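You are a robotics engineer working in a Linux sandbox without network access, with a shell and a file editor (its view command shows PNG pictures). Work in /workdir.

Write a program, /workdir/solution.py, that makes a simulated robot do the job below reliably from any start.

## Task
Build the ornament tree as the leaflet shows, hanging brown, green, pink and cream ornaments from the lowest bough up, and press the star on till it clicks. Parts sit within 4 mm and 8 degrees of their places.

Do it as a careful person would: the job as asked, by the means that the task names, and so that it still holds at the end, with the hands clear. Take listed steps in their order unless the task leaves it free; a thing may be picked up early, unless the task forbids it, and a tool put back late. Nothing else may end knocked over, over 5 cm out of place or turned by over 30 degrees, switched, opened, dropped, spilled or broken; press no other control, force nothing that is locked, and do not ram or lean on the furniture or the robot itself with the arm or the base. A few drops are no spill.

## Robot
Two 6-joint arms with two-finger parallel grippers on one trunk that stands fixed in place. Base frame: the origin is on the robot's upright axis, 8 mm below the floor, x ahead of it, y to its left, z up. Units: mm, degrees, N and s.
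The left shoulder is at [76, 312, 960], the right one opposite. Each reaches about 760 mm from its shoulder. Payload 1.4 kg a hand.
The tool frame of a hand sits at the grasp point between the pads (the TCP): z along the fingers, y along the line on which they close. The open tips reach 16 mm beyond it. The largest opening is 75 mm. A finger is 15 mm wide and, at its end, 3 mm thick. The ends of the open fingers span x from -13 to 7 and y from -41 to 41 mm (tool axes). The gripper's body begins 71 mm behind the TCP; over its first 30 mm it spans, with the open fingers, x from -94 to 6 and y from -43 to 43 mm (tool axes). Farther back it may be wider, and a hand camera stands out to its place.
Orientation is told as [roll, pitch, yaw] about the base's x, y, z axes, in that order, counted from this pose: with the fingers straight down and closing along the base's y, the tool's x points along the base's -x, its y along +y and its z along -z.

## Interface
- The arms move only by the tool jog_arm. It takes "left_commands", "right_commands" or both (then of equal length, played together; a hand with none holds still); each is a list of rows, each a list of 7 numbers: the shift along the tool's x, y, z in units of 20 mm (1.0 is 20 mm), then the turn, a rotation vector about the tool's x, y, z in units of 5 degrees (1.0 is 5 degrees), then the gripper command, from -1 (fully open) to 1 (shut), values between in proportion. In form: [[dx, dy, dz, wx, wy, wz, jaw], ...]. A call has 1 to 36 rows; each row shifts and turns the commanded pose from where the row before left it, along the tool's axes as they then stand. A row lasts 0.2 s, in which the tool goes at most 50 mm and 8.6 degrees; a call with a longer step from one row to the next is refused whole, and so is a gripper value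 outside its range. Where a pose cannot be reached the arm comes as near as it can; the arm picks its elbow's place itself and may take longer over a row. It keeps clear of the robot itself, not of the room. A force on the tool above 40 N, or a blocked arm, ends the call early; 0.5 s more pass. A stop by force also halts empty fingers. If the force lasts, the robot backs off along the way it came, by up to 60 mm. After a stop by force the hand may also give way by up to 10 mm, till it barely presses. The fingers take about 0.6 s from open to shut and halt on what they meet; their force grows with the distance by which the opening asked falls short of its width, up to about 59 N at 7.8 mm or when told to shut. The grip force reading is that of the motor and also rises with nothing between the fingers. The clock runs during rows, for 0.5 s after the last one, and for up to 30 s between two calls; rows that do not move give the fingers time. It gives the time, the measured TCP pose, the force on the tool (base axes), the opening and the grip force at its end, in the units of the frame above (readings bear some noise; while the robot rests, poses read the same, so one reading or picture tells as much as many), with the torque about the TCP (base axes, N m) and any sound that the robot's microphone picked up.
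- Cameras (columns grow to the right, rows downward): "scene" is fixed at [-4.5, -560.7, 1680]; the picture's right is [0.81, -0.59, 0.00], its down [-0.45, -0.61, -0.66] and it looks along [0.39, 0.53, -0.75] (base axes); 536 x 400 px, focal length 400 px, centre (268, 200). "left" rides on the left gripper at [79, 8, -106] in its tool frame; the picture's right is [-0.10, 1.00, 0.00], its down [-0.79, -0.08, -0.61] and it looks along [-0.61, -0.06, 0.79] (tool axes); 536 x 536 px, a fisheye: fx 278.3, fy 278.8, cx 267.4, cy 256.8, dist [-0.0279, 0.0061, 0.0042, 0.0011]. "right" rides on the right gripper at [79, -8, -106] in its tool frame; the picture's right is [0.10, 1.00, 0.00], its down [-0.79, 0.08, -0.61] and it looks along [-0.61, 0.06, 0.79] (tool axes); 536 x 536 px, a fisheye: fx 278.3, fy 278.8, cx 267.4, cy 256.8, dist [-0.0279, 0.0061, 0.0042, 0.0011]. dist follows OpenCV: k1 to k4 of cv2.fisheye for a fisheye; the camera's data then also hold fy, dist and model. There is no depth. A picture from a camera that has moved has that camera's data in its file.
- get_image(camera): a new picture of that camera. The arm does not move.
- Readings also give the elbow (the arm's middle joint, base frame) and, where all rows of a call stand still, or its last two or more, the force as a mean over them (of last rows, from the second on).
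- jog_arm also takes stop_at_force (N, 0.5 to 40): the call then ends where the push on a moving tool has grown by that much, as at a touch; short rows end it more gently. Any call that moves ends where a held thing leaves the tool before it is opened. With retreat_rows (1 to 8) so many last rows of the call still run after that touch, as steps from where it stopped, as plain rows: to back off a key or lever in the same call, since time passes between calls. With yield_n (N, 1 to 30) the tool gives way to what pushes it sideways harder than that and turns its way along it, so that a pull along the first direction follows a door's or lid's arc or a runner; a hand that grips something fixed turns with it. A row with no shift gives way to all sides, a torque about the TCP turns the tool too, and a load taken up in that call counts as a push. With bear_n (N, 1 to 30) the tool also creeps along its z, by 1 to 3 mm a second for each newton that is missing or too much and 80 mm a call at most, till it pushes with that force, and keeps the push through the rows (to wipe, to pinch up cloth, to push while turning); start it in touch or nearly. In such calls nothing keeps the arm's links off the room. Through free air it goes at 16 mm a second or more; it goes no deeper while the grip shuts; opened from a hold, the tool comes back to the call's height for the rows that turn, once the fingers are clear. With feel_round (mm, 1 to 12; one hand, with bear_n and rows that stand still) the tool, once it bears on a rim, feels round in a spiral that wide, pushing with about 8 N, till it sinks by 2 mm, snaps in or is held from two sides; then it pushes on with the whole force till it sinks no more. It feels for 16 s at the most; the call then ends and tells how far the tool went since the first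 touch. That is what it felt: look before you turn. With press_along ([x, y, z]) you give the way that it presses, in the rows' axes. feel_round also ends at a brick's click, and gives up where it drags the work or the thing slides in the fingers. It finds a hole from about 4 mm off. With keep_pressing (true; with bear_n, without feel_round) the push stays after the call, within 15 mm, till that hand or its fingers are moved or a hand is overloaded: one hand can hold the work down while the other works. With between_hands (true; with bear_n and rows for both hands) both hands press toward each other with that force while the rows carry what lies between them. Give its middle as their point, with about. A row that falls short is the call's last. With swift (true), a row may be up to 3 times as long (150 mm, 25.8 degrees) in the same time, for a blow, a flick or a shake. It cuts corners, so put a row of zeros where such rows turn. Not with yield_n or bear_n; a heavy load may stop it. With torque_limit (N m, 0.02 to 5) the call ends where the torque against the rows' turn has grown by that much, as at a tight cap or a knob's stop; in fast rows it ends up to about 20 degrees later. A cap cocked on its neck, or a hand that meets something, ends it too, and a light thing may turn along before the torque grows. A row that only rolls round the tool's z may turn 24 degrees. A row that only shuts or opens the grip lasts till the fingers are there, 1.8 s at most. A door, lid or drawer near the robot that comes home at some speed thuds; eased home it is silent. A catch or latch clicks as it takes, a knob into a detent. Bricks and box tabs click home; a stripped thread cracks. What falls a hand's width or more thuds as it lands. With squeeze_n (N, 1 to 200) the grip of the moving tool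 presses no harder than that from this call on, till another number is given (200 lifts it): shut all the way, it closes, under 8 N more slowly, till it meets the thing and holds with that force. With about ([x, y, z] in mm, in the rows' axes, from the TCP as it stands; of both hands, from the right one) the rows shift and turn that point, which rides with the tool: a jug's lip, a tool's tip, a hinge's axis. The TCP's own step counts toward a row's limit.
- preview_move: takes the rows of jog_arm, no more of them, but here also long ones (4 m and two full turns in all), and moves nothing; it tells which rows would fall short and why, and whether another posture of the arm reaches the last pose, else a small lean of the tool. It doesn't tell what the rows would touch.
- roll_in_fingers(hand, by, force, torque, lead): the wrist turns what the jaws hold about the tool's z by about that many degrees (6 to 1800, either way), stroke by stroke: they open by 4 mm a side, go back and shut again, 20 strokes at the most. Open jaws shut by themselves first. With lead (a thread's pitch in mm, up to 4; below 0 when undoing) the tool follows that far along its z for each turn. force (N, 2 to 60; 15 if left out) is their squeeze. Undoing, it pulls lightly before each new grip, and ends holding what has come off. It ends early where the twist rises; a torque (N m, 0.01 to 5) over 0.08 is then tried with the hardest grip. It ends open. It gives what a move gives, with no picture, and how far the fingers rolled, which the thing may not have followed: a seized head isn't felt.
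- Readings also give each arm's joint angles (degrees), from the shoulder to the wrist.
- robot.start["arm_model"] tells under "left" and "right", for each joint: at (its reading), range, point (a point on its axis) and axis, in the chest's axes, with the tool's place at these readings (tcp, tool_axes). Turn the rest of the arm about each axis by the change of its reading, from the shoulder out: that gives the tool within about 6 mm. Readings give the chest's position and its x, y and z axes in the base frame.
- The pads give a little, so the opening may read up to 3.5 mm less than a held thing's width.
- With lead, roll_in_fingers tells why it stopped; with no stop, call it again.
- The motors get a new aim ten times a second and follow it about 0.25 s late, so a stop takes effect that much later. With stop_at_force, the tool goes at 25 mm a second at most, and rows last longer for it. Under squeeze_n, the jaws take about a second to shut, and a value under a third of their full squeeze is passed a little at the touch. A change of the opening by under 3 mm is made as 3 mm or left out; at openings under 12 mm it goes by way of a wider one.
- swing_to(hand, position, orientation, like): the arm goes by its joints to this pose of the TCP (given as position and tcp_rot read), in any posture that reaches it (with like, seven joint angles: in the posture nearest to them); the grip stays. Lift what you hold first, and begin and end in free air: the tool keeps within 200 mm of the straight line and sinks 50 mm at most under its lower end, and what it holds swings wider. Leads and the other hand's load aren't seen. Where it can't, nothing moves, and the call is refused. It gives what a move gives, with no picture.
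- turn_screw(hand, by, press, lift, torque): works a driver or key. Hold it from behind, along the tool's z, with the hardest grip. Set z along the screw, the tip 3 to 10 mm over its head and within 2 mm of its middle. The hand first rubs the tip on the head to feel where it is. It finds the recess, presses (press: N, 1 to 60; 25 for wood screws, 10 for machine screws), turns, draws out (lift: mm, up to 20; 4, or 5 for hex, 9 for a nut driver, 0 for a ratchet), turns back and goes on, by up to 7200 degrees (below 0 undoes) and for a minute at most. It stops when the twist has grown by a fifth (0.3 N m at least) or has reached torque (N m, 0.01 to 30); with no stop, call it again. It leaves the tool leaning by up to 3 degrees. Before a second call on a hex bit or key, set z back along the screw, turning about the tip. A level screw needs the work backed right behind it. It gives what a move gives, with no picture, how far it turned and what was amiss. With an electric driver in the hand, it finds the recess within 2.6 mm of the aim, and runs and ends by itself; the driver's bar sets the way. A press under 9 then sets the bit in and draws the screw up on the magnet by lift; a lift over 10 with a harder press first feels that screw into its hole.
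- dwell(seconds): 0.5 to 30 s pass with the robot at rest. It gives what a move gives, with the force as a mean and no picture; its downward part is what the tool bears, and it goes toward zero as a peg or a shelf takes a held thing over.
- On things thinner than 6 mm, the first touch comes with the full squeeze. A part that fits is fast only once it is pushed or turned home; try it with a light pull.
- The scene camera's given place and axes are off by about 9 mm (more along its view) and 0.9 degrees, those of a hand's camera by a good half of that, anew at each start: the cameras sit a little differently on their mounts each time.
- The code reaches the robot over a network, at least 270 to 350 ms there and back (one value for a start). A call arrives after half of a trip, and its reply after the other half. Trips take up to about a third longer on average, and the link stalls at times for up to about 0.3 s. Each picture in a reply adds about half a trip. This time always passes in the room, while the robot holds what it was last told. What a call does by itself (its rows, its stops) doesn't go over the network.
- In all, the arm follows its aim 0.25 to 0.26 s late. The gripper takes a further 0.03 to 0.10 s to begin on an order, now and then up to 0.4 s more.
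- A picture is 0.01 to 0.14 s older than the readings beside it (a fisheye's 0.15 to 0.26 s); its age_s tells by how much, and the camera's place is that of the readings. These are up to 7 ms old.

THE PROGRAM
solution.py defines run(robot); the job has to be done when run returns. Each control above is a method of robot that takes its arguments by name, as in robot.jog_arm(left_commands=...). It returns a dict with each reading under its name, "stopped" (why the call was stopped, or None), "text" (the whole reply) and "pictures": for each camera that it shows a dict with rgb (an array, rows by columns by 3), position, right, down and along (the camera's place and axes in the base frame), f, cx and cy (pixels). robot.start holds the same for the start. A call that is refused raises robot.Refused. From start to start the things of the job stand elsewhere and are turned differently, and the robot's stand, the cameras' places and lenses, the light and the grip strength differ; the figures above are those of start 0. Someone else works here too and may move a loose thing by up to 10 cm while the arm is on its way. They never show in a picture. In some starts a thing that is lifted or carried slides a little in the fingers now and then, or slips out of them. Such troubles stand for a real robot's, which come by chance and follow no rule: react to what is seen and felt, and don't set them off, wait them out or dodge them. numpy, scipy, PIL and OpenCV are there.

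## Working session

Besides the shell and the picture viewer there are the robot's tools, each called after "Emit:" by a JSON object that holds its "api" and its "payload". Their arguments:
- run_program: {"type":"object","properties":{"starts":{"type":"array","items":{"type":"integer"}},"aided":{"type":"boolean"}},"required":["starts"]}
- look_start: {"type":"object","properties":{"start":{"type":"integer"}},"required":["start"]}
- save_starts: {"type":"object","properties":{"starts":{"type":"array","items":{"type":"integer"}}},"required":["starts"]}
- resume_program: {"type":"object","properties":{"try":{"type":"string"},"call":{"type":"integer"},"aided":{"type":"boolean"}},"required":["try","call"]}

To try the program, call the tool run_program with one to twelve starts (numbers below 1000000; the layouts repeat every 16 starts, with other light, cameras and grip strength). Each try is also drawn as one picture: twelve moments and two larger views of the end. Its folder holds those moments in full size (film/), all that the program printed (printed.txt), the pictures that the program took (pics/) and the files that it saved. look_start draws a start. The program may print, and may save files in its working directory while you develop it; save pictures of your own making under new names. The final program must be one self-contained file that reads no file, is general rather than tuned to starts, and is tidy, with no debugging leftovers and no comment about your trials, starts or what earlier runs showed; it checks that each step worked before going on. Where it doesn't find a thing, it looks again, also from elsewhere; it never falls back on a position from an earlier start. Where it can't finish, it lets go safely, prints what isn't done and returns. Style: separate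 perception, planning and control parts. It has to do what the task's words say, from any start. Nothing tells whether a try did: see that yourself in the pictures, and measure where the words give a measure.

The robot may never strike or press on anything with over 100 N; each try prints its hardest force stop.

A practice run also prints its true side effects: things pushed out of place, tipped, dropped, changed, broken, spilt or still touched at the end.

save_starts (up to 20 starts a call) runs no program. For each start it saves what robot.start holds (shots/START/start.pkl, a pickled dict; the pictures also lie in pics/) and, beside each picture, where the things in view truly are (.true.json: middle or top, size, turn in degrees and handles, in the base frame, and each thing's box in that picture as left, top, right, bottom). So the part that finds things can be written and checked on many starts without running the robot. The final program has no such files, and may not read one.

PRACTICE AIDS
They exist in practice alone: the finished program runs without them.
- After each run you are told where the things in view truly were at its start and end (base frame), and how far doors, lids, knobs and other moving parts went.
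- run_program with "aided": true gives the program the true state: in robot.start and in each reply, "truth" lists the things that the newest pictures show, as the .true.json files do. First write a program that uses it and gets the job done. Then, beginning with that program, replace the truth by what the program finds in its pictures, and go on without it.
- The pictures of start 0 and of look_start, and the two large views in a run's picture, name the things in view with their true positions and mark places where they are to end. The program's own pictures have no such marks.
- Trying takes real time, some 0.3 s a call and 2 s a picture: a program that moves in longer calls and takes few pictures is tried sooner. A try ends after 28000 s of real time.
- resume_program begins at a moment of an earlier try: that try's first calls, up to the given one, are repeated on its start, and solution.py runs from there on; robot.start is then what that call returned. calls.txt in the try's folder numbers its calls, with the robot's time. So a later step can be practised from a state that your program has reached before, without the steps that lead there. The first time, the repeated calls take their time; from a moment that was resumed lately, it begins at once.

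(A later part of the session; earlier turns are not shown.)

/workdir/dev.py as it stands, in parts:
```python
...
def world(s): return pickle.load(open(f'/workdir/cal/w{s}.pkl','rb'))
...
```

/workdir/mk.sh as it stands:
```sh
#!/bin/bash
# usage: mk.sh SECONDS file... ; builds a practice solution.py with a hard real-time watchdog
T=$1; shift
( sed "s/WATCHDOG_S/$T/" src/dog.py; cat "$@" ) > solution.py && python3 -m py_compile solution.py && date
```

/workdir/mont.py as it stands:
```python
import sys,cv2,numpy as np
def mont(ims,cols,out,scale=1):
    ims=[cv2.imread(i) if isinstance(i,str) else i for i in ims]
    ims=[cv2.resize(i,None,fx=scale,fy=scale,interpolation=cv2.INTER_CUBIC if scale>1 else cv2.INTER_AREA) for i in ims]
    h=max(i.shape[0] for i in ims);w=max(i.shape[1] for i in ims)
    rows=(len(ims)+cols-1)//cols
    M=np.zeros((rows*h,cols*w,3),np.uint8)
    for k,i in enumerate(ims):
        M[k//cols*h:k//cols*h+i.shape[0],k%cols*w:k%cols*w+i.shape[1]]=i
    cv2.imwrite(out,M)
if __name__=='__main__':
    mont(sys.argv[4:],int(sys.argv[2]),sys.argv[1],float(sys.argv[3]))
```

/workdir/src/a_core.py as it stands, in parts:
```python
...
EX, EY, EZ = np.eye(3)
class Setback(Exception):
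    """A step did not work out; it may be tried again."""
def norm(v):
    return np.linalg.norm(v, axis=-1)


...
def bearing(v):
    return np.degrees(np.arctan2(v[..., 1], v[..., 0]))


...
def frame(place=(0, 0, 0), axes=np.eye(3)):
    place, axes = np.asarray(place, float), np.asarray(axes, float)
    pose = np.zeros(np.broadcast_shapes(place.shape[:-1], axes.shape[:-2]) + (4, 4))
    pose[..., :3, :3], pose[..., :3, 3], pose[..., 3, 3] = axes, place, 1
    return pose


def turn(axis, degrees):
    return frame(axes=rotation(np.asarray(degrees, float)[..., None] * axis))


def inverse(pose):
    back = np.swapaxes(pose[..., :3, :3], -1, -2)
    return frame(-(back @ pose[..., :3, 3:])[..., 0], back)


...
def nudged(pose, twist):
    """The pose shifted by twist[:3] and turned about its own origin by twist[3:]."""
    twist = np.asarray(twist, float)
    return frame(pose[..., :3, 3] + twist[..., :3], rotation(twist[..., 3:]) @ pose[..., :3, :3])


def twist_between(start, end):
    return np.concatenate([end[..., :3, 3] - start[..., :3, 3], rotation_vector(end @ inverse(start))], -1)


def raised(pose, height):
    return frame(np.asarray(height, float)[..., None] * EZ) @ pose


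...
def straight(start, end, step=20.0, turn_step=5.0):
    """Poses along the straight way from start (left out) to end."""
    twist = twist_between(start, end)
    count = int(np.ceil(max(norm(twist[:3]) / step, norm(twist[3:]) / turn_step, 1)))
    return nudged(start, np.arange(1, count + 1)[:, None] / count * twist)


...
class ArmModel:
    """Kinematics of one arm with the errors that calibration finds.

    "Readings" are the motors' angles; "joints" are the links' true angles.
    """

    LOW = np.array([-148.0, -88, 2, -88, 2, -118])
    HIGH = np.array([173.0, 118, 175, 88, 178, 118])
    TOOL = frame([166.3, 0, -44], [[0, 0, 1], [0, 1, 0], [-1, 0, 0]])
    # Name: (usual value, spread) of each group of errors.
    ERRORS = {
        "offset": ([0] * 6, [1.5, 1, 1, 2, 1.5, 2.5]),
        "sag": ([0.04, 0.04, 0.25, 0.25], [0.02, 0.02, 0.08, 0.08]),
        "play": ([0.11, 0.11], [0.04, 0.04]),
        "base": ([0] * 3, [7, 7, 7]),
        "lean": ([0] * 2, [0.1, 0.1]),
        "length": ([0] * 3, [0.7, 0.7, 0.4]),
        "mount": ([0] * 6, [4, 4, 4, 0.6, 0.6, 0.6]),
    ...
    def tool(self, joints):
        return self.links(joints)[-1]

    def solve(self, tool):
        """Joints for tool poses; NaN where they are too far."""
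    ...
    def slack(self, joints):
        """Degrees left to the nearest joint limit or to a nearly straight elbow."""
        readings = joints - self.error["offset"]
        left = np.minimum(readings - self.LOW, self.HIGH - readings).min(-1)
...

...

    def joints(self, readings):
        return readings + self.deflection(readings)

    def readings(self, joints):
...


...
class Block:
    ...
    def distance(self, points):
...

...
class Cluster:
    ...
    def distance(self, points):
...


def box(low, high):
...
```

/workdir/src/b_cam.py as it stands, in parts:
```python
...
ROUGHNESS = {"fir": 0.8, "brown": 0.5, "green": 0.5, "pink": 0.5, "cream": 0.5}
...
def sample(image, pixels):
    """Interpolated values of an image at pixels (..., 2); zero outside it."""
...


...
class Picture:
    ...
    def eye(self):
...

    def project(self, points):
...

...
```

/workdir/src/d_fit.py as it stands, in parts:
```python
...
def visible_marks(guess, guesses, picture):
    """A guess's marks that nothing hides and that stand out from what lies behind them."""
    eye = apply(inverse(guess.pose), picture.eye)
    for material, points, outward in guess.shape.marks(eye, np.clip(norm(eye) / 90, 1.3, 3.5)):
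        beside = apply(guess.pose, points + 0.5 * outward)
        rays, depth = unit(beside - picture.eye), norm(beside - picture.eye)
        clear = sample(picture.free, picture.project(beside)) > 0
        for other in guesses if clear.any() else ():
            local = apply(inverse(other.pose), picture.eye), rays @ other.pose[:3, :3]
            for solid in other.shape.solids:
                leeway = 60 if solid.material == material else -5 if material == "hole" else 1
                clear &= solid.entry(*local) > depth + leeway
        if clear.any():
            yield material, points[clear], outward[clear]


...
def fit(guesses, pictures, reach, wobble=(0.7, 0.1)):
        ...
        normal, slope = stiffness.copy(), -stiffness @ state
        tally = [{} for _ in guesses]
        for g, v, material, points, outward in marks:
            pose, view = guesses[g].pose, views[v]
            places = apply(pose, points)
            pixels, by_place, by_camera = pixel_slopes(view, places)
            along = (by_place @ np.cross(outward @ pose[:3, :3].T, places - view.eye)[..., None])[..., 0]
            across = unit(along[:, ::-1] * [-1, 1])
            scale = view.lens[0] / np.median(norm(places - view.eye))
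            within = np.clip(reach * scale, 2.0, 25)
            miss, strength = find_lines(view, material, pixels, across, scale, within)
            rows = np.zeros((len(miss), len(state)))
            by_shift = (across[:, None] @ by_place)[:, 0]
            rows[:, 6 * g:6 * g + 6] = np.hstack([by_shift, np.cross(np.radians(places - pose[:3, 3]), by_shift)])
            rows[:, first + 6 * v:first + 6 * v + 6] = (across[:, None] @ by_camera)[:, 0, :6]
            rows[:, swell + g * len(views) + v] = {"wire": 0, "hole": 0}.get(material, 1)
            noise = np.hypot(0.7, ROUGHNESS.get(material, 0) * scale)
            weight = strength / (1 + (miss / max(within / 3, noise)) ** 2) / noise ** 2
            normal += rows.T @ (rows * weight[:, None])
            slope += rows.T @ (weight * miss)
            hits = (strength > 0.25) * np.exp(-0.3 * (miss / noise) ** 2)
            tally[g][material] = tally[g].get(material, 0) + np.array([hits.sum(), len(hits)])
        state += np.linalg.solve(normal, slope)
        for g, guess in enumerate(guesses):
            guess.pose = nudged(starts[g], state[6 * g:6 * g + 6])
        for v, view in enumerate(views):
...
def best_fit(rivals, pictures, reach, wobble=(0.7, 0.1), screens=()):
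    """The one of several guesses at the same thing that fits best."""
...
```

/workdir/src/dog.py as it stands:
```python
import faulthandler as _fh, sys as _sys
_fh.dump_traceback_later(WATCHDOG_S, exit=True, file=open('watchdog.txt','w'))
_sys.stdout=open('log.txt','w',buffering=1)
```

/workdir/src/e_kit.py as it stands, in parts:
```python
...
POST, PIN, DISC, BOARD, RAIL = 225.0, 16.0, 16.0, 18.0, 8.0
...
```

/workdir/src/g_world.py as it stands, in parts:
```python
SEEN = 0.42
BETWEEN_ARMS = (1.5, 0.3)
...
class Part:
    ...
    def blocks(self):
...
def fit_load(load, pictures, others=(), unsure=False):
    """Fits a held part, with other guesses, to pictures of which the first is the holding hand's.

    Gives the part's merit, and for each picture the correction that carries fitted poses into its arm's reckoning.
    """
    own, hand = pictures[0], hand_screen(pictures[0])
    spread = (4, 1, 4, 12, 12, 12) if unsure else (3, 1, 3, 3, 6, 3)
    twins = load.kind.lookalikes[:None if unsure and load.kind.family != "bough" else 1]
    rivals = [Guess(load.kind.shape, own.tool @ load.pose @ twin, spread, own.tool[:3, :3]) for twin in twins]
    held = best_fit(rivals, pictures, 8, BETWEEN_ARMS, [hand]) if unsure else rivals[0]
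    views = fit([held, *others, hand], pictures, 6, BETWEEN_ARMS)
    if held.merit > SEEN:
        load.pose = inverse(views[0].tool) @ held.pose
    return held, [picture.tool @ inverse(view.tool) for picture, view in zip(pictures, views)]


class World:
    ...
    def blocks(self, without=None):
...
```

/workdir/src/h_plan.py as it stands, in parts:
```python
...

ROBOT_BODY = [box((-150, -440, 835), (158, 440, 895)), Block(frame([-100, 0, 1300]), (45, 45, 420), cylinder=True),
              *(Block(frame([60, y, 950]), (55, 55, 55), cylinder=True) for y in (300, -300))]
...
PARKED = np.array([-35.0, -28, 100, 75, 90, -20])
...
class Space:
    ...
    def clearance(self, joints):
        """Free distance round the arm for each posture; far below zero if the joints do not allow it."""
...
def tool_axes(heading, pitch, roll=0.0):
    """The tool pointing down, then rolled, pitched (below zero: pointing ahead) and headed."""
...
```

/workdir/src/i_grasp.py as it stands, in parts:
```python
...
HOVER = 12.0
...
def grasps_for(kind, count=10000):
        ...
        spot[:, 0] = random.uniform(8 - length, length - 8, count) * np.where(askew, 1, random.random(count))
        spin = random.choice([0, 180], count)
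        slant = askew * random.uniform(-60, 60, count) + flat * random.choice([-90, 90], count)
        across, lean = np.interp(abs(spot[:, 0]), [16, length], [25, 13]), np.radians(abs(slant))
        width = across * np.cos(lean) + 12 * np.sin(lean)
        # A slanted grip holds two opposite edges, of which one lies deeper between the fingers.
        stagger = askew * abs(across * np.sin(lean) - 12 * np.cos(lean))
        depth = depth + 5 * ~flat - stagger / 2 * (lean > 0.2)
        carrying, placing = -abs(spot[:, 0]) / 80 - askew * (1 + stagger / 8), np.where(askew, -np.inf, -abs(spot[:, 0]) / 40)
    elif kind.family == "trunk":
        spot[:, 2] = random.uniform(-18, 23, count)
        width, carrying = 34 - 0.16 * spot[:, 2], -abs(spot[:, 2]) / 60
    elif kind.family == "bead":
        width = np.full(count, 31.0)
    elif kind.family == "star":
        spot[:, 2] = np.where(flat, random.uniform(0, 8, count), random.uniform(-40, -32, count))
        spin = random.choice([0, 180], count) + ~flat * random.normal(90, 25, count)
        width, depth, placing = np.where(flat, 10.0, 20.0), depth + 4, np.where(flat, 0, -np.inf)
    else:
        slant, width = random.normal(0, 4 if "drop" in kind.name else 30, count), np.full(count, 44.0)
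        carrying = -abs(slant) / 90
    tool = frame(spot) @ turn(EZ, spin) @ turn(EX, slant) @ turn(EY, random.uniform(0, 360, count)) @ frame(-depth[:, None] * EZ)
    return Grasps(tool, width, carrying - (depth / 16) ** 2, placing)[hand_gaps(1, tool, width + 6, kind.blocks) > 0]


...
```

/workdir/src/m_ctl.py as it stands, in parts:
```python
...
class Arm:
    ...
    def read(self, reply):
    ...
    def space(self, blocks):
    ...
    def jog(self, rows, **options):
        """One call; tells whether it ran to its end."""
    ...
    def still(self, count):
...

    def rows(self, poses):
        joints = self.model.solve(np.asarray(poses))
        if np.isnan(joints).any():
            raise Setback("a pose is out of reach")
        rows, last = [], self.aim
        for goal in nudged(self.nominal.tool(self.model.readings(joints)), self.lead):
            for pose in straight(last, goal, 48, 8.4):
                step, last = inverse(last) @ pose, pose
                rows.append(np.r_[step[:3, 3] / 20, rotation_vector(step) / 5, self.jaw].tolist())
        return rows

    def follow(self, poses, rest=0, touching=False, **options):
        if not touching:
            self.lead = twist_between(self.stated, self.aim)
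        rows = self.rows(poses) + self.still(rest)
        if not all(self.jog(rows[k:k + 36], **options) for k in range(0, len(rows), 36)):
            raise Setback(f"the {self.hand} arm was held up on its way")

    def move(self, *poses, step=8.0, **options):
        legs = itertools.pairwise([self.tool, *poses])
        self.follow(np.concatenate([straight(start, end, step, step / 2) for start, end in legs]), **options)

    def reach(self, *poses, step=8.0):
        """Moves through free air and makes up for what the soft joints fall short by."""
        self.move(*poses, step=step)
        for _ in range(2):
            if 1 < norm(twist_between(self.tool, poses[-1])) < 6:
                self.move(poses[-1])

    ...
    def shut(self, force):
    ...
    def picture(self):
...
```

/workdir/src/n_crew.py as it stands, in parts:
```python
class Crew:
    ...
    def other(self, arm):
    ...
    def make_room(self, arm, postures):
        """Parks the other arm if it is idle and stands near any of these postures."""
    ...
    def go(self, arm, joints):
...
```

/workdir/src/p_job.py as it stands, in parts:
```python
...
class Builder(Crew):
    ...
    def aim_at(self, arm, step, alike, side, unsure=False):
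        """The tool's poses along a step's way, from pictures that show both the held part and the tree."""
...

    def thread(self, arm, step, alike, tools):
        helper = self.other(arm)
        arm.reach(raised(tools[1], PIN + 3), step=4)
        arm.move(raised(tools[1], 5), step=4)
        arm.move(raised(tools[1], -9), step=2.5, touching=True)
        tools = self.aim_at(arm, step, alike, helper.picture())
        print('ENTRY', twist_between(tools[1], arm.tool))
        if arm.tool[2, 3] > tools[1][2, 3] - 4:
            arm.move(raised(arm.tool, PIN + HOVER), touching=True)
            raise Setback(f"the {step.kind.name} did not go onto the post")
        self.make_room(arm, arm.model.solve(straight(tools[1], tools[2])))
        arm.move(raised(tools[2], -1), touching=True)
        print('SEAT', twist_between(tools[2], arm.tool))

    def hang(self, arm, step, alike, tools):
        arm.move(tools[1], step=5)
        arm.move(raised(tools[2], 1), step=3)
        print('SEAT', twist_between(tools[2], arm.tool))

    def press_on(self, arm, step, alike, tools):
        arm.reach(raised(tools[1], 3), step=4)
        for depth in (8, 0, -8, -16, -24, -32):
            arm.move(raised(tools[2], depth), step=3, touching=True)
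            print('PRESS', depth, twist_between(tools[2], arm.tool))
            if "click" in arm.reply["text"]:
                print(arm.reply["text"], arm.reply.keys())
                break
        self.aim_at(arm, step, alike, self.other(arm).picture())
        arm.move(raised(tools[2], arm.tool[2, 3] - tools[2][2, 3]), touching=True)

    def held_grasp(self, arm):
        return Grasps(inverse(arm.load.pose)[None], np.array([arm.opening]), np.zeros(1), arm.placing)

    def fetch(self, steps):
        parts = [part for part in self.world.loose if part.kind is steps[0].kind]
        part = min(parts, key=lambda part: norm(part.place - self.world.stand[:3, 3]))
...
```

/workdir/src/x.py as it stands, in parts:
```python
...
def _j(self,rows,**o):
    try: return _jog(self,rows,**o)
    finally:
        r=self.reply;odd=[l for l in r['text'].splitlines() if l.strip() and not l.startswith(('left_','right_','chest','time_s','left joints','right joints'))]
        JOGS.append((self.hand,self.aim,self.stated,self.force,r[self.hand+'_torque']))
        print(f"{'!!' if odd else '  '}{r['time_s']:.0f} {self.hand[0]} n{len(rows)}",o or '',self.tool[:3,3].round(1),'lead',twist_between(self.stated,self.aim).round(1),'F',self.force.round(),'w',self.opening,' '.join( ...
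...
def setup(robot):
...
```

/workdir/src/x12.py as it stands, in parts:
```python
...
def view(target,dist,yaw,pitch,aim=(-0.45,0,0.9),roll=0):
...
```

```bash
cd /workdir && cat > src/e8.py <<'EOF'
def run(robot):
    C,W=setup(robot);D=[]
    try:
      for arm in C.arms:
        arm.shut(20)
        for pitch,spin in ((-35,0),(0,0),(-45,80)):
            r=np.random.default_rng(0);P=r.uniform([330,-250,0],[600,350,0],(400,3));P[:,2]=W.height+45
            T=frame(P)@tool_axes(bearing(P-arm.model.base[:3,3]),pitch)@turn(EZ,spin);q=arm.model.solve(T)
            bl=[b for b in C.blocks() if b is not W.table]
            c=np.minimum(arm.space(bl).clearance(arm.model.solve(raised(T,-30))),3*arm.model.slack(arm.model.solve(raised(T,-90))))-99*(W.table.distance(P-100*EZ)>-50);k=c.argmax();print('spot',P[k],c[k])
            if c[k]<15: continue
            C.go(arm,q[k]);arm.move(raised(T[k],-22),step=4)
            try:
                for d in range(30,90,8):
                    arm.follow([raised(T[k],-d+4),raised(T[k],-d)],rest=3,touching=True)
                    D.append((arm.hand,arm.aim,arm.stated,arm.force,arm.reply[arm.hand+'_torque']))
                    if norm(arm.force)>24: break
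            except Setback as e: print(e)
            arm.move(T[k],touching=True)
        C.go(arm,PARKED)
    finally: pickle.dump(D,open('D.pkl','wb'))
EOF
./mk.sh 500 src/[a-z]_*.py src/x.py src/e8.py
```

```text
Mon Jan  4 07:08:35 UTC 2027
```

Emit:
{"api": "run_program", "payload": {"starts": [0,2]}}

```text
start 0: the program ran to its end; ended at 114 s after 43 calls; force stops 2, the hardest at 49 N; side effects: none; picture: runs/012_start0/film.png
truly, at the start (base frame, mm): ornament tree stand middle [405.0, 221.0, 876.0], turned -66.0 degrees; turned trunk middle [399.0, -121.0, 798.0], turned 27.0 degrees; longest fir bough middle [478.0, 545.0, 781.0], turned -82.0 degrees; little brown paper ball middle [272.0, 59.0, 765.0], turned 88.0 degrees; little brown paper ball middle [353.0, -33.0, 804.0], turned 11.0 degrees; trunk bead middle [485.0, -151.0, 783.0], turned -78.0 degrees; long fir bough middle [416.0, 535.0, 781.0], turned -82.0 degrees; little green paper ball middle [647.0, -240.0, 765.0], turned -161.0 degrees; little green paper ball middle [323.0, -208.0, 759.0], turned 110.0 degrees; trunk bead middle [548.0, -137.0, 783.0], turned -78.0 degrees; short fir bough middle [354.0, 526.0, 781.0], turned -82.0 degrees; little pink paper drop middle [519.0, 35.0, 804.0], turned -78.0 degrees; little pink paper drop middle [535.0, -43.0, 804.0], turned -78.0 degrees; trunk bead middle [612.0, -124.0, 783.0], turned -78.0 degrees; shortest fir bough middle [283.0, 571.0, 781.0], turned -82.0 degrees; little cream paper drop middle [591.0, 51.0, 804.0], turned -78.0 degrees
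truly, at the end (base frame, mm): ornament tree stand middle [405.0, 221.0, 876.0], turned -66.0 degrees; turned trunk middle [399.0, -121.0, 798.0], turned 27.0 degrees; longest fir bough middle [478.0, 545.0, 781.0], turned -82.0 degrees; little brown paper ball middle [272.0, 59.0, 765.0], turned 88.0 degrees; little brown paper ball middle [353.0, -33.0, 804.0], turned 11.0 degrees; trunk bead middle [485.0, -151.0, 783.0], turned -78.0 degrees; long fir bough middle [416.0, 535.0, 781.0], turned -82.0 degrees; little green paper ball middle [647.0, -240.0, 765.0], turned -161.0 degrees; little green paper ball middle [323.0, -208.0, 759.0], turned 110.0 degrees; trunk bead middle [548.0, -137.0, 783.0], turned -78.0 degrees; short fir bough middle [354.0, 526.0, 781.0], turned -82.0 degrees; little pink paper drop middle [519.0, 35.0, 804.0], turned -78.0 degrees; little pink paper drop middle [535.0, -43.0, 804.0], turned -78.0 degrees; trunk bead middle [612.0, -124.0, 783.0], turned -78.0 degrees; shortest fir bough middle [283.0, 571.0, 781.0], turned -82.0 degrees; little cream paper drop middle [591.0, 51.0, 804.0], turned -78.0 degrees

start 2: the program ran to its end; ended at 121 s after 46 calls; force stops 2, the hardest at 49 N; side effects: none; picture: runs/012_start2/film.png
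truly, at the start (base frame, mm): ornament tree stand middle [466.0, 286.0, 859.0], turned 3.0 degrees; turned trunk middle [317.0, -88.0, 781.0], turned -60.0 degrees; longest fir bough middle [475.0, 590.0, 764.0], turned -86.0 degrees; little brown paper ball middle [321.0, 57.0, 787.0], turned -84.0 degrees; little brown paper ball middle [329.0, -22.0, 787.0], turned -84.0 degrees; trunk bead middle [414.0, -109.0, 766.0], turned -84.0 degrees; long fir bough middle [412.0, 586.0, 764.0], turned -86.0 degrees; little green paper ball middle [368.0, -231.0, 749.0], turned -135.0 degrees; little green paper ball middle [399.0, -58.0, 787.0], turned -168.0 degrees; trunk bead middle [479.0, -103.0, 766.0], turned -84.0 degrees; short fir bough middle [349.0, 581.0, 764.0], turned -86.0 degrees; little pink paper drop middle [468.0, 72.0, 787.0], turned -84.0 degrees; little pink paper drop middle [476.0, -7.0, 787.0], turned -84.0 degrees; trunk bead middle [544.0, -96.0, 766.0], turned -84.0 degrees; shortest fir bough middle [282.0, 632.0, 764.0], turned -86.0 degrees; little cream paper drop middle [542.0, 80.0, 787.0], turned -84.0 degrees
truly, at the end (base frame, mm): ornament tree stand middle [466.0, 286.0, 859.0], turned 3.0 degrees; turned trunk middle [317.0, -88.0, 781.0], turned -60.0 degrees; longest fir bough middle [475.0, 590.0, 764.0], turned -86.0 degrees; little brown paper ball middle [321.0, 57.0, 787.0], turned -84.0 degrees; little brown paper ball middle [329.0, -22.0, 787.0], turned -84.0 degrees; trunk bead middle [414.0, -109.0, 766.0], turned -84.0 degrees; long fir bough middle [412.0, 586.0, 764.0], turned -86.0 degrees; little green paper ball middle [368.0, -231.0, 749.0], turned -135.0 degrees; little green paper ball middle [399.0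, -58.0, 787.0], turned -168.0 degrees; trunk bead middle [479.0, -103.0, 766.0], turned -84.0 degrees; short fir bough middle [349.0, 581.0, 764.0], turned -86.0 degrees; little pink paper drop middle [468.0, 72.0, 787.0], turned -84.0 degrees; little pink paper drop middle [476.0, -7.0, 787.0], turned -84.0 degrees; trunk bead middle [544.0, -96.0, 766.0], turned -84.0 degrees; shortest fir bough middle [282.0, 632.0, 764.0], turned -86.0 degrees; little cream paper drop middle [542.0, 80.0, 787.0], turned -84.0 degrees
```

```bash
cd /workdir && grep -v "n1 \|n[1-3][0-9] " runs/012_start0/log.txt | cut -c1-420 | head -40
cat > t3.py <<'EOF'
exec(open('dev.py').read())
X=[];Y=[]
for s in (0,2):
    for h,aim,st,F,T in pickle.load(open(f'runs/012_start{s}/D.pkl','rb')):
        m=ArmModel(h);q=m.solve(st);dq=m.solve(aim)-q
        J=np.array([twist_between(m.tool(q),m.tool(q+0.01*e))/0.01 for e in np.eye(6)])
        tau=J[:,:3]@F*57.3/1000+J[:,3:]@T
        X.append(dq);Y.append(-tau)
X=np.array(X);Y=np.array(Y)
for i in range(6):
    p=np.polyfit(X[:,i],Y[:,i],1);print(i,p[0]*57.3,p[1],X[:,i].std(),(Y[:,i]-np.polyval(p,X[:,i])).std())
EOF
timeout 100 python3 t3.py
```

```text
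  2 l n4  [ 243.6  471.4 1064.3] lead [ 0.3 -0.1  0.7 -0.  -0.3 -0.2] F [-1. -1. -2.] w 75.0 
  4 r n6  [ 276.9 -456.4 1064.4] lead [-0.7  0.9  0.5 -0.1 -0.1  0.1] F [ 2. -2.  2.] w 75.0 
  6 l n6  [ 226.4  431.6 1100. ] lead [-0.3 -0.1 -0.1  0.1  0.1  0.2] F [ 0. -0.  1.] w 75.0 
  8 r n6  [ 214.1 -431.4 1105.6] lead [-1.   0.2  0.4  0.   0.2  0. ] F [ 1. -1.  1.] w 75.0 
spot [330.05 129.27 790.4 ] 36.25359120750218
  23 l n6  [330.5 127.4 769.9] lead [ 0.6  0.8 -0.2  0.2 -0.1  0.2] F [-1.  0.  2.] w 0.5 
  25 l n5  [330.6 127.8 763.4] lead [ 0.4  0.4 -1.7  0.1 -0.1  0.1] F [-6.  5. 17.] w 0.5 
!!26 l n5  [330.3 127.6 763.6] lead [0. 0. 0. 0. 0. 0.] F [-5.  4. 15.] w 0.5 stops so far: 1, the hardest at 49 N stopped in row 3 (left hand): the force on the tool passed its limit at 49 N (the readings are from after the stop); the commanded pose is now the measured one
the left arm was held up on its way
!!28 l n4  [330.5 128.1 788.7] lead [ 0.6  0.1  3.1 -0.1 -0.4  0.1] F [-0.  0. -3.] w 0.5 stops so far: 1, the hardest at 49 N
spot [448.55 347.18 790.4 ] 41.38090674734415
!!37 l n6  [447.3 346.2 768.8] lead [ 1.1  0.2  0.9 -0.3 -0.4 -0. ] F [-1.  0.  2.] w 0.5 stops so far: 1, the hardest at 49 N
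!!39 l n5  [447.3 346.5 762.4] lead [ 1.1 -0.1 -0.7 -0.3 -0.3 -0. ] F [ 1. -0.  4.] w 0.5 stops so far: 1, the hardest at 49 N
!!40 l n5  [446.9 347.1 760.5] lead [ 1.4 -0.7 -6.7 -0.3 -0.6 -0.1] F [-1. -0. 17.] w 0.5 stops so far: 1, the hardest at 49 N
!!42 l n5  [444.8 347.  758.3] lead [  3.6  -0.6 -12.4  -0.1  -1.3  -0.1] F [-1.  1. 27.] w 0.5 stops so far: 1, the hardest at 49 N
!!44 l n5  [447.4 346.4 787.5] lead [ 1.  -0.   4.3 -0.2 -0.4 -0. ] F [ 0. -0. -1.] w 0.5 stops so far: 1, the hardest at 49 N
spot [516.78 343.08 790.4 ] 18.317183621938064
!!51 l n6  [515.9 343.1 768.2] lead [ 1.3 -0.4  3.3  0.1 -0.5  0. ] F [-0.  0.  2.] w 0.5 stops so far: 1, the hardest at 49 N
!!53 l n5  [516.4 343.4 761.1] lead [ 0.8 -0.7  2.3 -0.2 -0.4 -0.1] F [-3. -0.  6.] w 0.5 stops so far: 1, the hardest at 49 N
!!54 l n5  [519.6 344.1 759.4] lead [-2.3 -1.4 -4.1 -0.9  0.8 -0.5] F [-10.  -3.  16.] w 0.5 stops so far: 1, the hardest at 49 N
!!56 l n5  [524.7 344.5 758.2] lead [ -7.2  -1.8 -11.2  -1.5   2.6  -0.7] F [-12.  -5.  17.] w 0.2 stops so far: 1, the hardest at 49 N
!!58 l n5  [530.5 345.  757.2] lead [-12.8  -2.3 -18.6  -2.2   4.5  -0.7] F [-14.  -6.  19.] w 0.2 stops so far: 1, the hardest at 49 N
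!!60 l n5  [517.1 343.3 791.6] lead [ 0.2 -0.5  1.8 -0.4 -0.2 -0.1] F [-0. -0. -2.] w 0.5 stops so far: 1, the hardest at 49 N
spot [ 557.82 -247.71  790.4 ] 45.0
!!76 r n7  [ 557.9 -247.6  768.4] lead [-2.4 -0.4 -2.5 -0.2  0.3 -0.1] F [-0.  1.  1.] w 0.5 stops so far: 1, the hardest at 49 N
!!78 r n5  [ 558.2 -247.4  761.1] lead [-2.7 -0.6 -3.1 -0.2  0.2 -0.1] F [-1. -0.  5.] w 0.5 stops so far: 1, the hardest at 49 N
!!80 r n5  [ 557.9 -247.9  758.4] lead [-2.4 -0.1 -8.4 -0.2  0.1 -0.1] F [-11.  -2.  22.] w 0.5 stops so far: 1, the hardest at 49 N
!!82 r n5  [ 557.9 -247.5  787.5] lead [-2.5 -0.6  0.5 -0.2  0.3 -0.1] F [ 1. -0. -2.] w 0.5 stops so far: 1, the hardest at 49 N
spot [ 484.28 -246.15  790.4 ] 38.43705855318689
!!87 r n7  [ 483.9 -248.   767.5] lead [-1.9  0.9 -1.2  0.1  0.1  0.1] F [1. 1. 1.] w 0.5 stops so far: 1, the hardest at 49 N
!!89 r n5  [ 483.8 -247.8  761.2] lead [-1.8  0.7 -3.   0.1 -0.   0.1] F [2. 0. 6.] w 0.5 stops so far: 1, the hardest at 49 N
!!91 r n5  [ 483.4 -247.8  759.8] lead [-1.4  0.7 -9.6  0.1 -0.2  0.1] F [-1. -0. 16.] w 0.5 stops so far: 1, the hardest at 49 N
!!93 r n5  [ 481.4 -248.3  758.2] lead [  0.7   1.2 -16.1   0.1  -0.5   0.1] F [ 1.  0. 26.] w 0.5 stops so far: 1, the hardest at 49 N
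!!95 r n5  [ 484.3 -247.9  786.3] lead [-2.3  0.8  1.8  0.  -0.2  0.1] F [-0. -1. -1.] w 0.5 stops so far: 1, the hardest at 49 N
spot [ 484.28 -246.15  790.4 ] 24.30816345788422
!!102 r n6  [ 485.1 -246.5  769.4] lead [-2.5  0.9 -0.5  0.   0.2  0.1] F [0. 0. 1.] w 0.5 stops so far: 1, the hardest at 49 N
!!104 r n5  [ 484.7 -245.8  760.5] lead [-2.1  0.3  0.3  0.1  0.2  0.1] F [-2.  0.  1.] w 0.5 stops so far: 1, the hardest at 49 N
!!106 r n5  [ 487.1 -244.9  757.3] lead [-4.7 -0.6 -4.3 -0.5  1.2 -0.3] F [-7. -2.  9.] w 0.5 stops so far: 1, the hardest at 49 N
!!108 r n5  [ 491.  -243.9  758.2] lead [0. 0. 0. 0. 0. 0.] F [-2.  0.  2.] w 0.5 stops so far: 2, the hardest at 49 N stopped in row 3 (right hand): the force on the tool passed its limit at 40 N (the readings are from after the stop); the commanded pose is now the measured one
the right arm was held up on its way
0 43.60832985493342 0.24893606583160072 0.23293838236445302 1.1170267593452954
1 196.58513495175464 2.125752101411629 0.7207733682143168 2.4503680932712077
2 23.623606332513045 1.6940446538663114 0.7755715513521318 2.069390543584631
3 17.080752354520193 -0.04445192988599373 2.499839343434944 0.36063341222416767
4 12.898718604631293 0.024266200840554163 1.14431773161167 0.1423583979197432
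5 13.882792081763697 -0.018993149507199703 0.5289846746904838 0.057638957918856995
```

```bash
cd /workdir && cat >> t3.py <<'EOF'
np.set_printoptions(precision=2,suppress=True,linewidth=200)
for x,y in zip(X,Y): print(x,y)
EOF
timeout 100 python3 t3.py | tail -n +7
```

```text
[-0.    0.47  0.03 -0.51  0.2   0.01] [ 0.46  3.63  0.35  0.12 -0.19  0.02]
[-0.1   0.05  0.05 -0.37 -0.35 -0.1 ] [-0.13  1.78  1.04  0.01  0.05  0.  ]
[-0.01  0.58  0.61 -1.75 -0.36 -0.11] [ 0.02  6.13  2.6  -0.82  0.06 -0.04]
[ 0.04  1.1   1.03 -3.4  -0.27 -0.06] [ 0.31 10.02  4.46 -1.18 -0.05 -0.  ]
[ 0.   -0.35  0.11 -0.13 -0.21  0.1 ] [-0.06  1.85  0.2   0.34 -0.29  0.07]
[-0.24  0.16  0.06  0.6  -1.16  0.24] [-1.09  4.73  0.03  0.78 -0.41  0.12]
[-0.44  0.39  0.05  2.18 -1.93  0.47] [-1.91  5.17 -0.26  0.9  -0.3   0.16]
[-0.53  0.57  0.16  3.71 -2.43  1.06] [-1.96  5.87 -0.29  1.18 -0.53  0.29]
[ 0.05  0.1   0.61 -0.44  0.28  0.04] [ 0.12  2.18  0.95  0.16 -0.05  0.04]
[ 0.11  0.88  0.68 -1.39  0.32  0.09] [ 0.62  8.35  2.08 -0.39 -0.15  0.05]
[ 0.09 -0.13  1.   -0.89 -0.09 -0.01] [ 0.02  2.98  1.86  0.18  0.01 -0.  ]
[ 0.08  0.47  1.41 -2.09 -0.09 -0.01] [ 0.04  6.04  2.36 -1.15  0.01  0.03]
[ 0.12  1.38  1.14 -3.04 -0.09  0.03] [-0.04 10.63  4.98 -1.13 -0.01  0.01]
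[ 0.01 -0.3   0.42  0.03 -0.07  0.01] [-0.1  -0.04 -0.71 -0.28  0.11  0.05]
[ 0.17  0.03  0.26  0.94  0.7  -0.05] [ 0.56  2.08 -0.77  0.09  0.33 -0.02]
[ 0.23  0.59  0.18 -1.13  0.11  0.18] [ 0.01  2.89  1.07 -0.63  0.08 -0.  ]
[ 0.33  1.5   0.36 -2.83  0.06  0.17] [-0.16  8.14  3.79 -0.97  0.22 -0.06]
[ 0.26  1.15 -0.57 -0.97  0.25  0.3 ] [ 0.02  0.93 -0.16  0.27 -0.16  0.04]
[ 0.04  1.4  -0.81  0.83 -0.71  0.54] [-0.97  1.88 -1.1   0.48 -0.13  0.04]
[-0.01  1.65 -1.1   2.74 -1.3   1.14] [-1.74  2.92 -2.63  0.65 -0.23  0.08]
[-0.32  0.69 -1.03  0.28 -0.07  0.14] [ 0.16  2.14  0.16 -0.36 -0.04  0.  ]
[-0.23  1.34 -0.53 -1.27  0.01  0.2 ] [ 0.73  8.09  1.52 -0.65 -0.12  0.06]
[-0.43  0.94 -1.53  0.74  0.09  0.06] [-0.02  1.3  -0.04 -0.8   0.08 -0.01]
[-0.37  1.42 -0.97 -0.61  0.1   0.13] [-0.24  6.71  3.88  0.2   0.1  -0.01]
[-0.35  1.97 -0.53 -1.89  0.12  0.14] [-0.29  9.42  4.05 -1.11  0.15 -0.05]
[-0.44  2.62 -0.68 -3.    0.04  0.05] [ 0.23 13.5   6.9  -0.47  0.04  0.04]
[-0.46  0.69 -1.17  0.71  0.35  0.04] [-0.84  1.12 -0.16 -0.23  0.47  0.01]
[-0.38  1.   -1.07  1.32  1.18  0.08] [ 0.36  3.27  1.09  0.29  0.37 -0.09]
[-0.31  1.41 -1.16  2.17  1.59 -0.03] [ 1.19  5.43  1.67  0.45  0.47 -0.07]
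[-0.21  1.48 -0.96  3.44  2.02 -0.74] [ 2.36  7.9   3.24  1.28  0.42 -0.29]
[-0.22  1.61 -0.77  4.73  2.11 -1.07] [ 1.86  8.36  2.98  1.15  0.73 -0.28]
[-0.06  1.93 -0.8   5.68  2.87 -1.22] [ 2.86  9.3   3.63  1.55  0.57 -0.32]
[-0.05  1.97 -0.67  7.21  3.03 -1.66] [ 3.04 11.04  4.6   2.1   0.62 -0.47]
```

```bash
cd /workdir
python3 - <<'EOF'
import re
def sub(f,a,b,n=1):
    s=open(f).read();assert a in s,(f,a);open(f,'w').write(s.replace(a,b,n))
sub('src/a_core.py','''    # Name: (usual value''','''    DEGREES_PER_NM = np.array([0.14, 0.14, 0.14, 2.9, 3.4, 3.4])
    # Name: (usual value''')
sub('src/a_core.py','''    def joints(self, readings):''','''    def give(self, joints):
        """How far the command has to lead each soft joint for the tool to press down with one newton."""
        sink = self.tool(joints)[..., None, 2, 3] - self.tool(joints[..., None, :] + np.degrees(1e-3) * np.eye(6))[..., 2, 3]
        return sink * self.DEGREES_PER_NM

    def joints(self, readings):''')
sub('src/m_ctl.py','def rows(self, poses):','def rows(self, poses, push):')
sub('src/m_ctl.py','''        for goal in nudged(self.nominal.tool(self.model.readings(joints)), self.lead):''','''        readings = self.model.readings(joints) + np.reshape(push, (-1, 1)) * self.model.give(joints)
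        for goal in nudged(self.nominal.tool(readings), self.lead):''')
sub('src/m_ctl.py','''    def follow(self, poses, rest=0, touching=False, **options):
        if not touching:
            self.lead = twist_between(self.stated, self.aim)
        rows = self.rows(poses) + self.still(rest)
        if not all(self.jog(rows[k:k + 36], **options) for k in range(0, len(rows), 36)):
            raise Setback(f"the {self.hand} arm was held up on its way")

    def move(self, *poses, step=8.0, **options):
        legs = itertools.pairwise([self.tool, *poses])
        self.follow(np.concatenate([straight(start, end, step, step / 2) for start, end in legs]), **options)
''','''    def feel(self, poses, push=0.0, rest=0, **options):
        """Runs through poses in touch with something, pressing down by push; tells whether nothing stopped it."""
        rows = self.rows(poses, push) + self.still(rest)
        return all(self.jog(rows[k:k + 36], **options) for k in range(0, len(rows), 36))

    def follow(self, poses, rest=0, touching=False):
        if not touching:
            if norm(twist_between(self.stated, self.aim) / [6, 6, 6, 1.2, 1.2, 1.2]) > 1:
                self.aim = self.stated
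            self.lead = twist_between(self.stated, self.aim)
        if not self.feel(poses, rest=rest):
            raise Setback(f"the {self.hand} arm was held up on its way")

    def move(self, *poses, step=8.0, **options):
        legs = itertools.pairwise([self.tool, *poses])
        self.follow(np.concatenate([straight(start, end, step, step / 2) for start, end in legs]), **options)
''')
sub('src/m_ctl.py','''            if 1 < norm(twist_between(self.tool, poses[-1])) < 6:
                self.move(poses[-1])''','''            short = twist_between(self.tool, poses[-1])
            if 1.4 < norm(short) < 7:
                self.move(nudged(self.tool, 0.7 * short))''')
sub('src/d_fit.py','''            scale = view.lens[0] / np.median(norm(places - view.eye))
            within''','''            scales = view.lens[0] / norm(places - view.eye)
            scale = np.median(scales)
            within''')
sub('src/d_fit.py','''            noise = np.hypot(0.7, ROUGHNESS.get(material, 0) * scale)
            weight = strength / (1 + (miss / max(within / 3, noise)) ** 2) / noise ** 2''','''            noise = np.hypot(0.65, ROUGHNESS.get(material, 0.15) * scales)
            weight = strength / (1 + (miss / np.maximum(within / 3, noise)) ** 2) / noise ** 2''')
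sub('src/d_fit.py','''        clear = sample(picture.free, picture.project(beside)) > 0
''','''        clear = (sample(picture.free, picture.project(beside)) > 0) & (depth > 50)
''')
sub('src/g_world.py','''    held = best_fit(rivals, pictures, 8, BETWEEN_ARMS, [hand]) if unsure else rivals[0]
''','''    held = best_fit(rivals, pictures, 8, BETWEEN_ARMS, [hand]) if unsure else rivals[0]
    if load.kind.shape.holes and held.seen.get("hole", 0) < SEEN:
        held = rivals[0]
''')
s=open('src/p_job.py').read()
a=s.index('    def thread(');b=s.index('    def hang(')
s=s[:a]+'''    def enter(self, arm, shoulder):
        """Turns a part to and fro on the post's shoulder, pressing lightly, till its square hole slips over the post."""
        axis, last = frame(self.world.stand[:3, 3]), 0

        def poses(yaws, depths):
            return raised(axis @ turn(EZ, yaws) @ inverse(axis) @ shoulder, -np.asarray(depths))

        def sunk():
            return shoulder[2, 3] - arm.tool[2, 3]

        for attempt, yaw in enumerate((0, 4, -4, -9, 9, 15, -15, -22, 22, 30, 38, 45, -30, -38)):
            sweep = poses(np.linspace(last, yaw, abs(yaw - last) // 3 + 3), 2) if attempt else poses(0, [2, 0, -2, -2] * np.array(-1))
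            if arm.space(self.blocks()).clearance(arm.model.solve(raised(sweep, PIN + HOVER))).min() < 0:
                continue
            self.make_room(arm, arm.model.solve(sweep))
            arm.feel(sweep, 3.0 if attempt else [0, 0, 1.5, 3])
            last = yaw
            print('SUNK', yaw, round(sunk(), 1))
            if sunk() > 4:
                arm.feel(poses(yaw, [5, 8, 11, 14, 16]), np.linspace(2, 0, 5))
                if sunk() > 10:
                    return
        arm.move(poses(last, -PIN - HOVER), touching=True)
        raise Setback(f"the {arm.load.kind.name} did not go onto the post")

    def thread(self, arm, step, alike, tools):
        arm.reach(raised(tools[1], PIN + 3), step=4)
        arm.move(raised(tools[1], 5), step=4)
        self.enter(arm, tools[1])
        tools = self.aim_at(arm, step, alike, self.other(arm).picture())
        print('ENTRY', twist_between(tools[1], arm.tool))
        if arm.tool[2, 3] > tools[1][2, 3] - 6:
            arm.move(raised(arm.tool, PIN + HOVER), touching=True)
            raise Setback(f"the {step.kind.name} did not go onto the post")
        seat = raised(arm.tool, tools[2][2, 3] + 3 - arm.tool[2, 3])
        self.make_room(arm, arm.model.solve(straight(arm.tool, seat)))
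        for _ in range(4):
            if arm.feel(straight(arm.tool, seat, 6), stop_at_force=14):
                break
        print('SEAT', twist_between(tools[2], arm.tool))

'''+s[b:]
a=s.index('    def press_on(');b=s.index('    def held_grasp(')
s=s[:a]+'''    def press_on(self, arm, step, alike, tools):
        arm.reach(raised(tools[1], 3), step=4)
        arm.feel(straight(arm.tool, raised(tools[1], -4), 2.5))
        push = 0
        for harder in (3, 6, 9, 13, 17, 21, 25, 29, 33):
            here = raised(tools[2], arm.tool[2, 3] - 2 - tools[2][2, 3])
            arm.feel([here] * 3, np.linspace(push, harder, 4)[1:])
            push = harder
            print('PRESS', push, twist_between(tools[2], arm.tool))
            if "click" in arm.reply["text"]:
                print(arm.reply.keys(), arm.reply.get('sound'))
                break
        self.aim_at(arm, step, alike, self.other(arm).picture())
        arm.feel([raised(tools[2], arm.tool[2, 3] - tools[2][2, 3])] * 4, np.linspace(push, 0, 5)[1:])

'''+s[b:]
open('src/p_job.py','w').write(s)
sub('src/i_grasp.py','''        carrying, placing = -abs(spot[:, 0]) / 80 - askew * (1 + stagger / 8), np.where(askew, -np.inf, -abs(spot[:, 0]) / 40)''',
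'''        carrying = -abs(spot[:, 0]) / np.where(flat, 80, 20) - askew * (1 + stagger / 8)
        placing = np.where(flat, -abs(spot[:, 0]) / 20, -np.inf)''')
sub('src/i_grasp.py','''        spin = random.choice([0, 180], count) + ~flat * random.normal(90, 25, count)
        width, depth, placing = np.where(flat, 10.0, 20.0), depth + 4, np.where(flat, 0, -np.inf)''','''        spin = np.where(flat, random.choice([0, 180], count), spin)
        width, depth = np.where(flat, 10.0, 20.0), depth + 5''')
sub('src/h_plan.py','ROBOT_BODY = [box((-150, -440, 835), (158, 440, 895)),','ROBOT_BODY = [box((-150, -440, 500), (165, 440, 895)),')
sub('src/x.py',"not l.startswith(('left_',","not l.startswith(('stops so far','left_',")
EOF
cat t2.py; cat par.sh; cat dev.py; grep -n "meet the" -B8 runs/011_start5/log.txt | cut -c1-330 | head -30
```

```text
exec(open('dev.py').read())
M=[ArmModel(h) for h in HANDS];rng=np.random.default_rng(0);N={1:'L',-1:'R'}
for s in map(int,sys.argv[1:]):
  for yaw in (0,90):
    W=snapped(s);t0=time.time();W.stand=frame(W.stand[:3,3])@turn(EZ,yaw+[t for t in truth(s) if 'stand' in t['name']][0]['yaw']);out=[]
    for stage in leaflet_stages():
      while stage:
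        k=stage[0].kind;parts=[p for p in W.loose if p.kind is k];st=stage[0];r='none'
        if parts:
            p=parts[0];P=Planner(M,stage,W.stand,W.blocks(p),W.table,rng);o=P.pick(p,W.bed(p));W.loose.remove(p)
            if o:
                mer,m,g=o;r=N[m.side]
                for _ in range(3):
                    w=P.way_for(m,g)
                    if w: st=w[0];break
                    me=P.meeting(m,g);m=P.partner(m);g=me.grasp;r+=N[m.side]
                r+='f'*(k.family=='bough' and bool(g.width[0]==12))+f'{-mer:.0f}'
            else: r='XXX('+''.join(N[m.side] for m in M if P.picking(m,p,W.bed(p)).max()>-99)+'/'+''.join(N[m.side] for m in M if P.placeable(m).max()>-99)+')'
        stage.remove(st);W.built.append(Part(k,st.way[-1]));out.append(k.family[:2]+':'+r)
    print(s,round(time.time()-t0),round(wrap(bearing(W.stand[:3,0]),180)),*out,flush=True)
#!/bin/bash
# par.sh script : runs it on layouts 0..15 in two processes
timeout ${2:-560} python3 $1 0 1 2 3 4 5 6 7 > o1 2>&1 & timeout ${2:-560} python3 $1 8 9 10 11 12 13 14 15 > o2 2>&1; wait; cat o1 o2
import os
os.environ['OMP_NUM_THREADS']='1';os.environ['OPENBLAS_NUM_THREADS']='1'
import time,glob,pickle,json,sys
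for _f in sorted(glob.glob('/workdir/src/[a-z]_*.py')): exec(compile(open(_f).read(),_f,'exec'))
np.set_printoptions(precision=2,suppress=True,linewidth=170)
from mont import mont
def rpy_pose(p,r): return frame(p,Rotation.from_euler('xyz',r,degrees=True).as_matrix()@np.diag([-1.,1,-1]))
def mounts(s):
    d=pickle.load(open(f'/workdir/shots/{s}/start.pkl','rb'))
    return {h:inverse(rpy_pose(d[h+'_position'],d[h+'_tcp_rot']))@stated_camera(d['pictures'][h]) for h in HANDS}
def crop(p,c,half,scale,pts=None,flip=True,gain=1):
    u=p.project(np.asarray(c,float)) if len(c)==3 else np.asarray(c,float);s=-scale if flip else scale;W=int(2*half*scale)
    M=np.array([[s,0,W/2-s*u[0]],[0,s,W/2-s*u[1]]]);im=cv2.warpAffine(cv2.convertScaleAbs(p.rgb[...,::-1],alpha=gain),M,(W,W),flags=cv2.INTER_CUBIC)
    for k,P in enumerate(pts or []):
        P=np.atleast_2d(P);uv=p.project(P) if P.shape[-1]==3 else P
        for x in uv*s+M[:,2]:
            if abs(x).max()<1e4: cv2.circle(im,tuple(int(v) for v in np.round(x*4)),4,[(0,0,255),(255,255,0),(255,0,255),(0,255,0)][k%4],-1,cv2.LINE_AA,2)
    return im
def pics(path):
    out=[]
    for d in pickle.load(open(path,'rb')) if isinstance(path,str) else path:
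        p=Picture.__new__(Picture);p.__dict__.update(d);out.append(p)
    return out
def ortho(p,origin,ax,ay,xr,yr,res=0.25,grid=10,gain=1):
    xs=np.arange(xr[0],xr[1],res);ys=np.arange(yr[1],yr[0],-res)
    uv=p.project(np.asarray(origin,float)+xs[None,:,None]*ax+ys[:,None,None]*ay).astype(np.float32)
    im=cv2.remap(cv2.convertScaleAbs(p.rgb[...,::-1],alpha=gain),uv,None,cv2.INTER_CUBIC)
    if grid:
        for x in range(int(np.ceil(xr[0]/grid))*grid,int(xr[1]),grid):
            for y in range(int(np.ceil(yr[0]/grid))*grid,int(yr[1]),grid):
                cv2.circle(im,(int(round((x-xr[0])/res)),int(round((yr[1]-y)/res))),2 if x%(5*grid)==0 and y%(5*grid)==0 else 1,(0,0,255) if x==0 or y==0 else (255,255,0),-1)
    return im
def cal(s):
    P,E,L=pickle.load(open(f'/workdir/cal/{s}.pkl','rb'));return pics(P),{h:ArmModel(h,E[h]) for h in HANDS},L

def show(gs,p,half=None,size=300,c=None,gain=1.3):
    g=gs[0];c=g.pose[:3,3] if c is None else c;h=(half or 45)*278/norm(c-p.eye)
    return crop(p,c,h,size/2/h,[apply(g.pose,m[1]) for g in gs for m in visible_marks(g,gs,p)],gain=gain)
def truth(s):
    T={}
    for f in glob.glob(f'/workdir/shots/{s}/pics/*.true.json'):
        for t in json.load(open(f))['things']: T[(t['name'],*t['centre'])]=t
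    return list(T.values())
def true_places(s,kind,T):
    t=truth(s);st=[x for x in t if 'stand' in x['name']][0];d=T[:3,3]-np.add(st['centre'],[0,0,112.5])
    w=kind.name.split();return [(x['centre']+d,x['yaw'],x['tilt']) for x in t if all(a in x['name'].split() for a in w) and (kind is not TRUNK or 'turned' in x['name'])]
def world(s): return pickle.load(open(f'/workdir/cal/w{s}.pkl','rb'))
def edges(b):
    if b.cylinder: return apply(b.pose,circle(b.half[0],16)+b.half[2]*EZ)
    c=mirrored(b.half);return apply(b.pose,np.concatenate([np.linspace(p,q,30) for p,q in itertools.combinations(c,2) if (p!=q).sum()==1]))
def snapped(s):
    W=world(s)
    for p in W.loose:
        if p.kind.family=='bough' or angle(p.pose[:3,2],EZ)<8: p.pose=frame([*p.place[:2],W.height+18+{'bough':14,'bead':17.5,'trunk':32.5,'ornament':22}[p.kind.family]])@turn(EZ,bearing(p.pose[:3,0]))
    if len(W.furniture)>16: W.furniture[8:12]=[]
    K={k.name:k for k in KIT}
    for p in W.loose: p.kind=K[p.kind.name]
    return W
15-shot 1 examine 0.82 walnut0.81 hole0.86
16-   rivals [0.66 0.82 0.83 0.83 0.69 0.82] [ 1.5  2.5  0.1  6.8 48.2  4.4]
17-PICK right -3.3653508347496204 [-4.59  0.96 -4.29] [-0.2  -0.98  0.  ] [ 0.98 -0.2   0.03] [34.66]
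18-  38 r n1  [ 258.2 -295.3  839.7] lead [-0.5 -0.5 -0.1 -0.1 -0.2 -0. ] F [1. 0. 0.] w 46.1 
19-  46 r n36  [ 373.8 -201.   957.5] lead [-2.   1.1 -1.3 -0.   0.1  0.2] F [2. 1. 1.] w 46.1 
20-  48 r n9  [ 220.6 -293.5  809.4] lead [-0.5  1.1 -0.3  0.2  0.   0.1] F [ 1.  0. -0.] w 46.1 
21-shot 2 take 0.89 walnut0.90
22-   rivals [0.89] [ 0.9  0.   0.4 -0.1  0.  -0.3]
23:!!51 r n6  [ 222.2 -291.9  768.5] lead [0. 0. 0. 0. 0. 0.] F [ 0. -0.  1.] w 46.1 right hand out of reach, approached as far as the arm can: row 6 (row 6: the arm would meet the robot's body; short by 4.0 mm and 0.0 degrees)
--
28-  61 r n16  [ 273.1 -286.5  850.2] lead [ 0.6 -0.4  0.7 -0.2 -0.1 -0.3] F [1. 0. 0.] w 46.1 
29-shot 3 examine 0.84 walnut0.83 hole0.86
30-   rivals [0.84 0.75 0.75 0.84 0.69 0.76] [ 0.   0.8 -0.2  0.2  0.1  0.3]
31-PICK right -3.4924740757584365 [ -6.03   1.28 -11.96] [-0.21 -0.98  0.  ] [ 0.93 -0.2  -0.32] [36.25]
32-  66 r n1  [ 273.1 -286.4  850.2] lead [ 0.6 -0.5  0.7 -0.2 -0.1 -0.3] F [ 1.  0. -1.] w 46.1 
33-  74 r n36  [ 222.8 -283.3  811.3] lead [ 0.  -0.9  0.4 -0.2  0.  -0.1] F [-2. -1.  0.] w 46.1 
34-shot 4 take 0.91 walnut0.92
35-   rivals [0.91] [ 0.8 -1.1  0.6 -0.1  0.  -0.4]
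36:!!76 r n6  [ 222.7 -283.5  810.6] lead [0. 0. 0. 0. 0. 0.] F [ 0. -0.  2.] w 46.1 right hand out of reach, approached as far as the arm can: row 1 (row 1: the arm would meet the robot's body; short by 6.0 mm and 0.0 degrees)
--
41-  85 r n26  [ 271.7 -293.8  835.1] lead [ 0.4 -0.4  0.3  0.1 -0.3 -0.2] F [-1. -1.  0.] w 46.1 
42-shot 5 examine 0.82 walnut0.83
43-   rivals [0.83 0.82 0.82 0.82 0.82 0.82] [ 0.3 -0.1  0.4  0.4 -1.2 -0.2]
44-PICK right -3.343054593725538 [-4.59  0.96 -4.29] [-0.2  -0.98  0.  ] [ 0.98 -0.2   0.03] [34.66]
45-  90 r n1  [ 271.7 -293.8  835.1] lead [ 0.4 -0.4  0.3  0.1 -0.3 -0.2] F [-2. -1. -0.] w 46.1 
46-  98 r n35  [ 221.2 -291.3  810.3] lead [-0.6 -0.2 -0.6 -0.  -0.1  0.1] F [-1.  0.  1.] w 46.1 
47-shot 6 take 0.90 walnut0.92
48-   rivals [0.91] [ 0.4 -0.8  0.2 -0.2  0.  -0.4]
49:!!100 r n6  [ 220.7 -292.2  807.5] lead [0. 0. 0. 0. 0. 0.] F [-0.  0.  1.] w 46.1 right hand out of reach, approached as far as the arm can: row 1 (row 1: the arm would meet the robot's body; short by 5.0 mm and 0.0 degrees)
```

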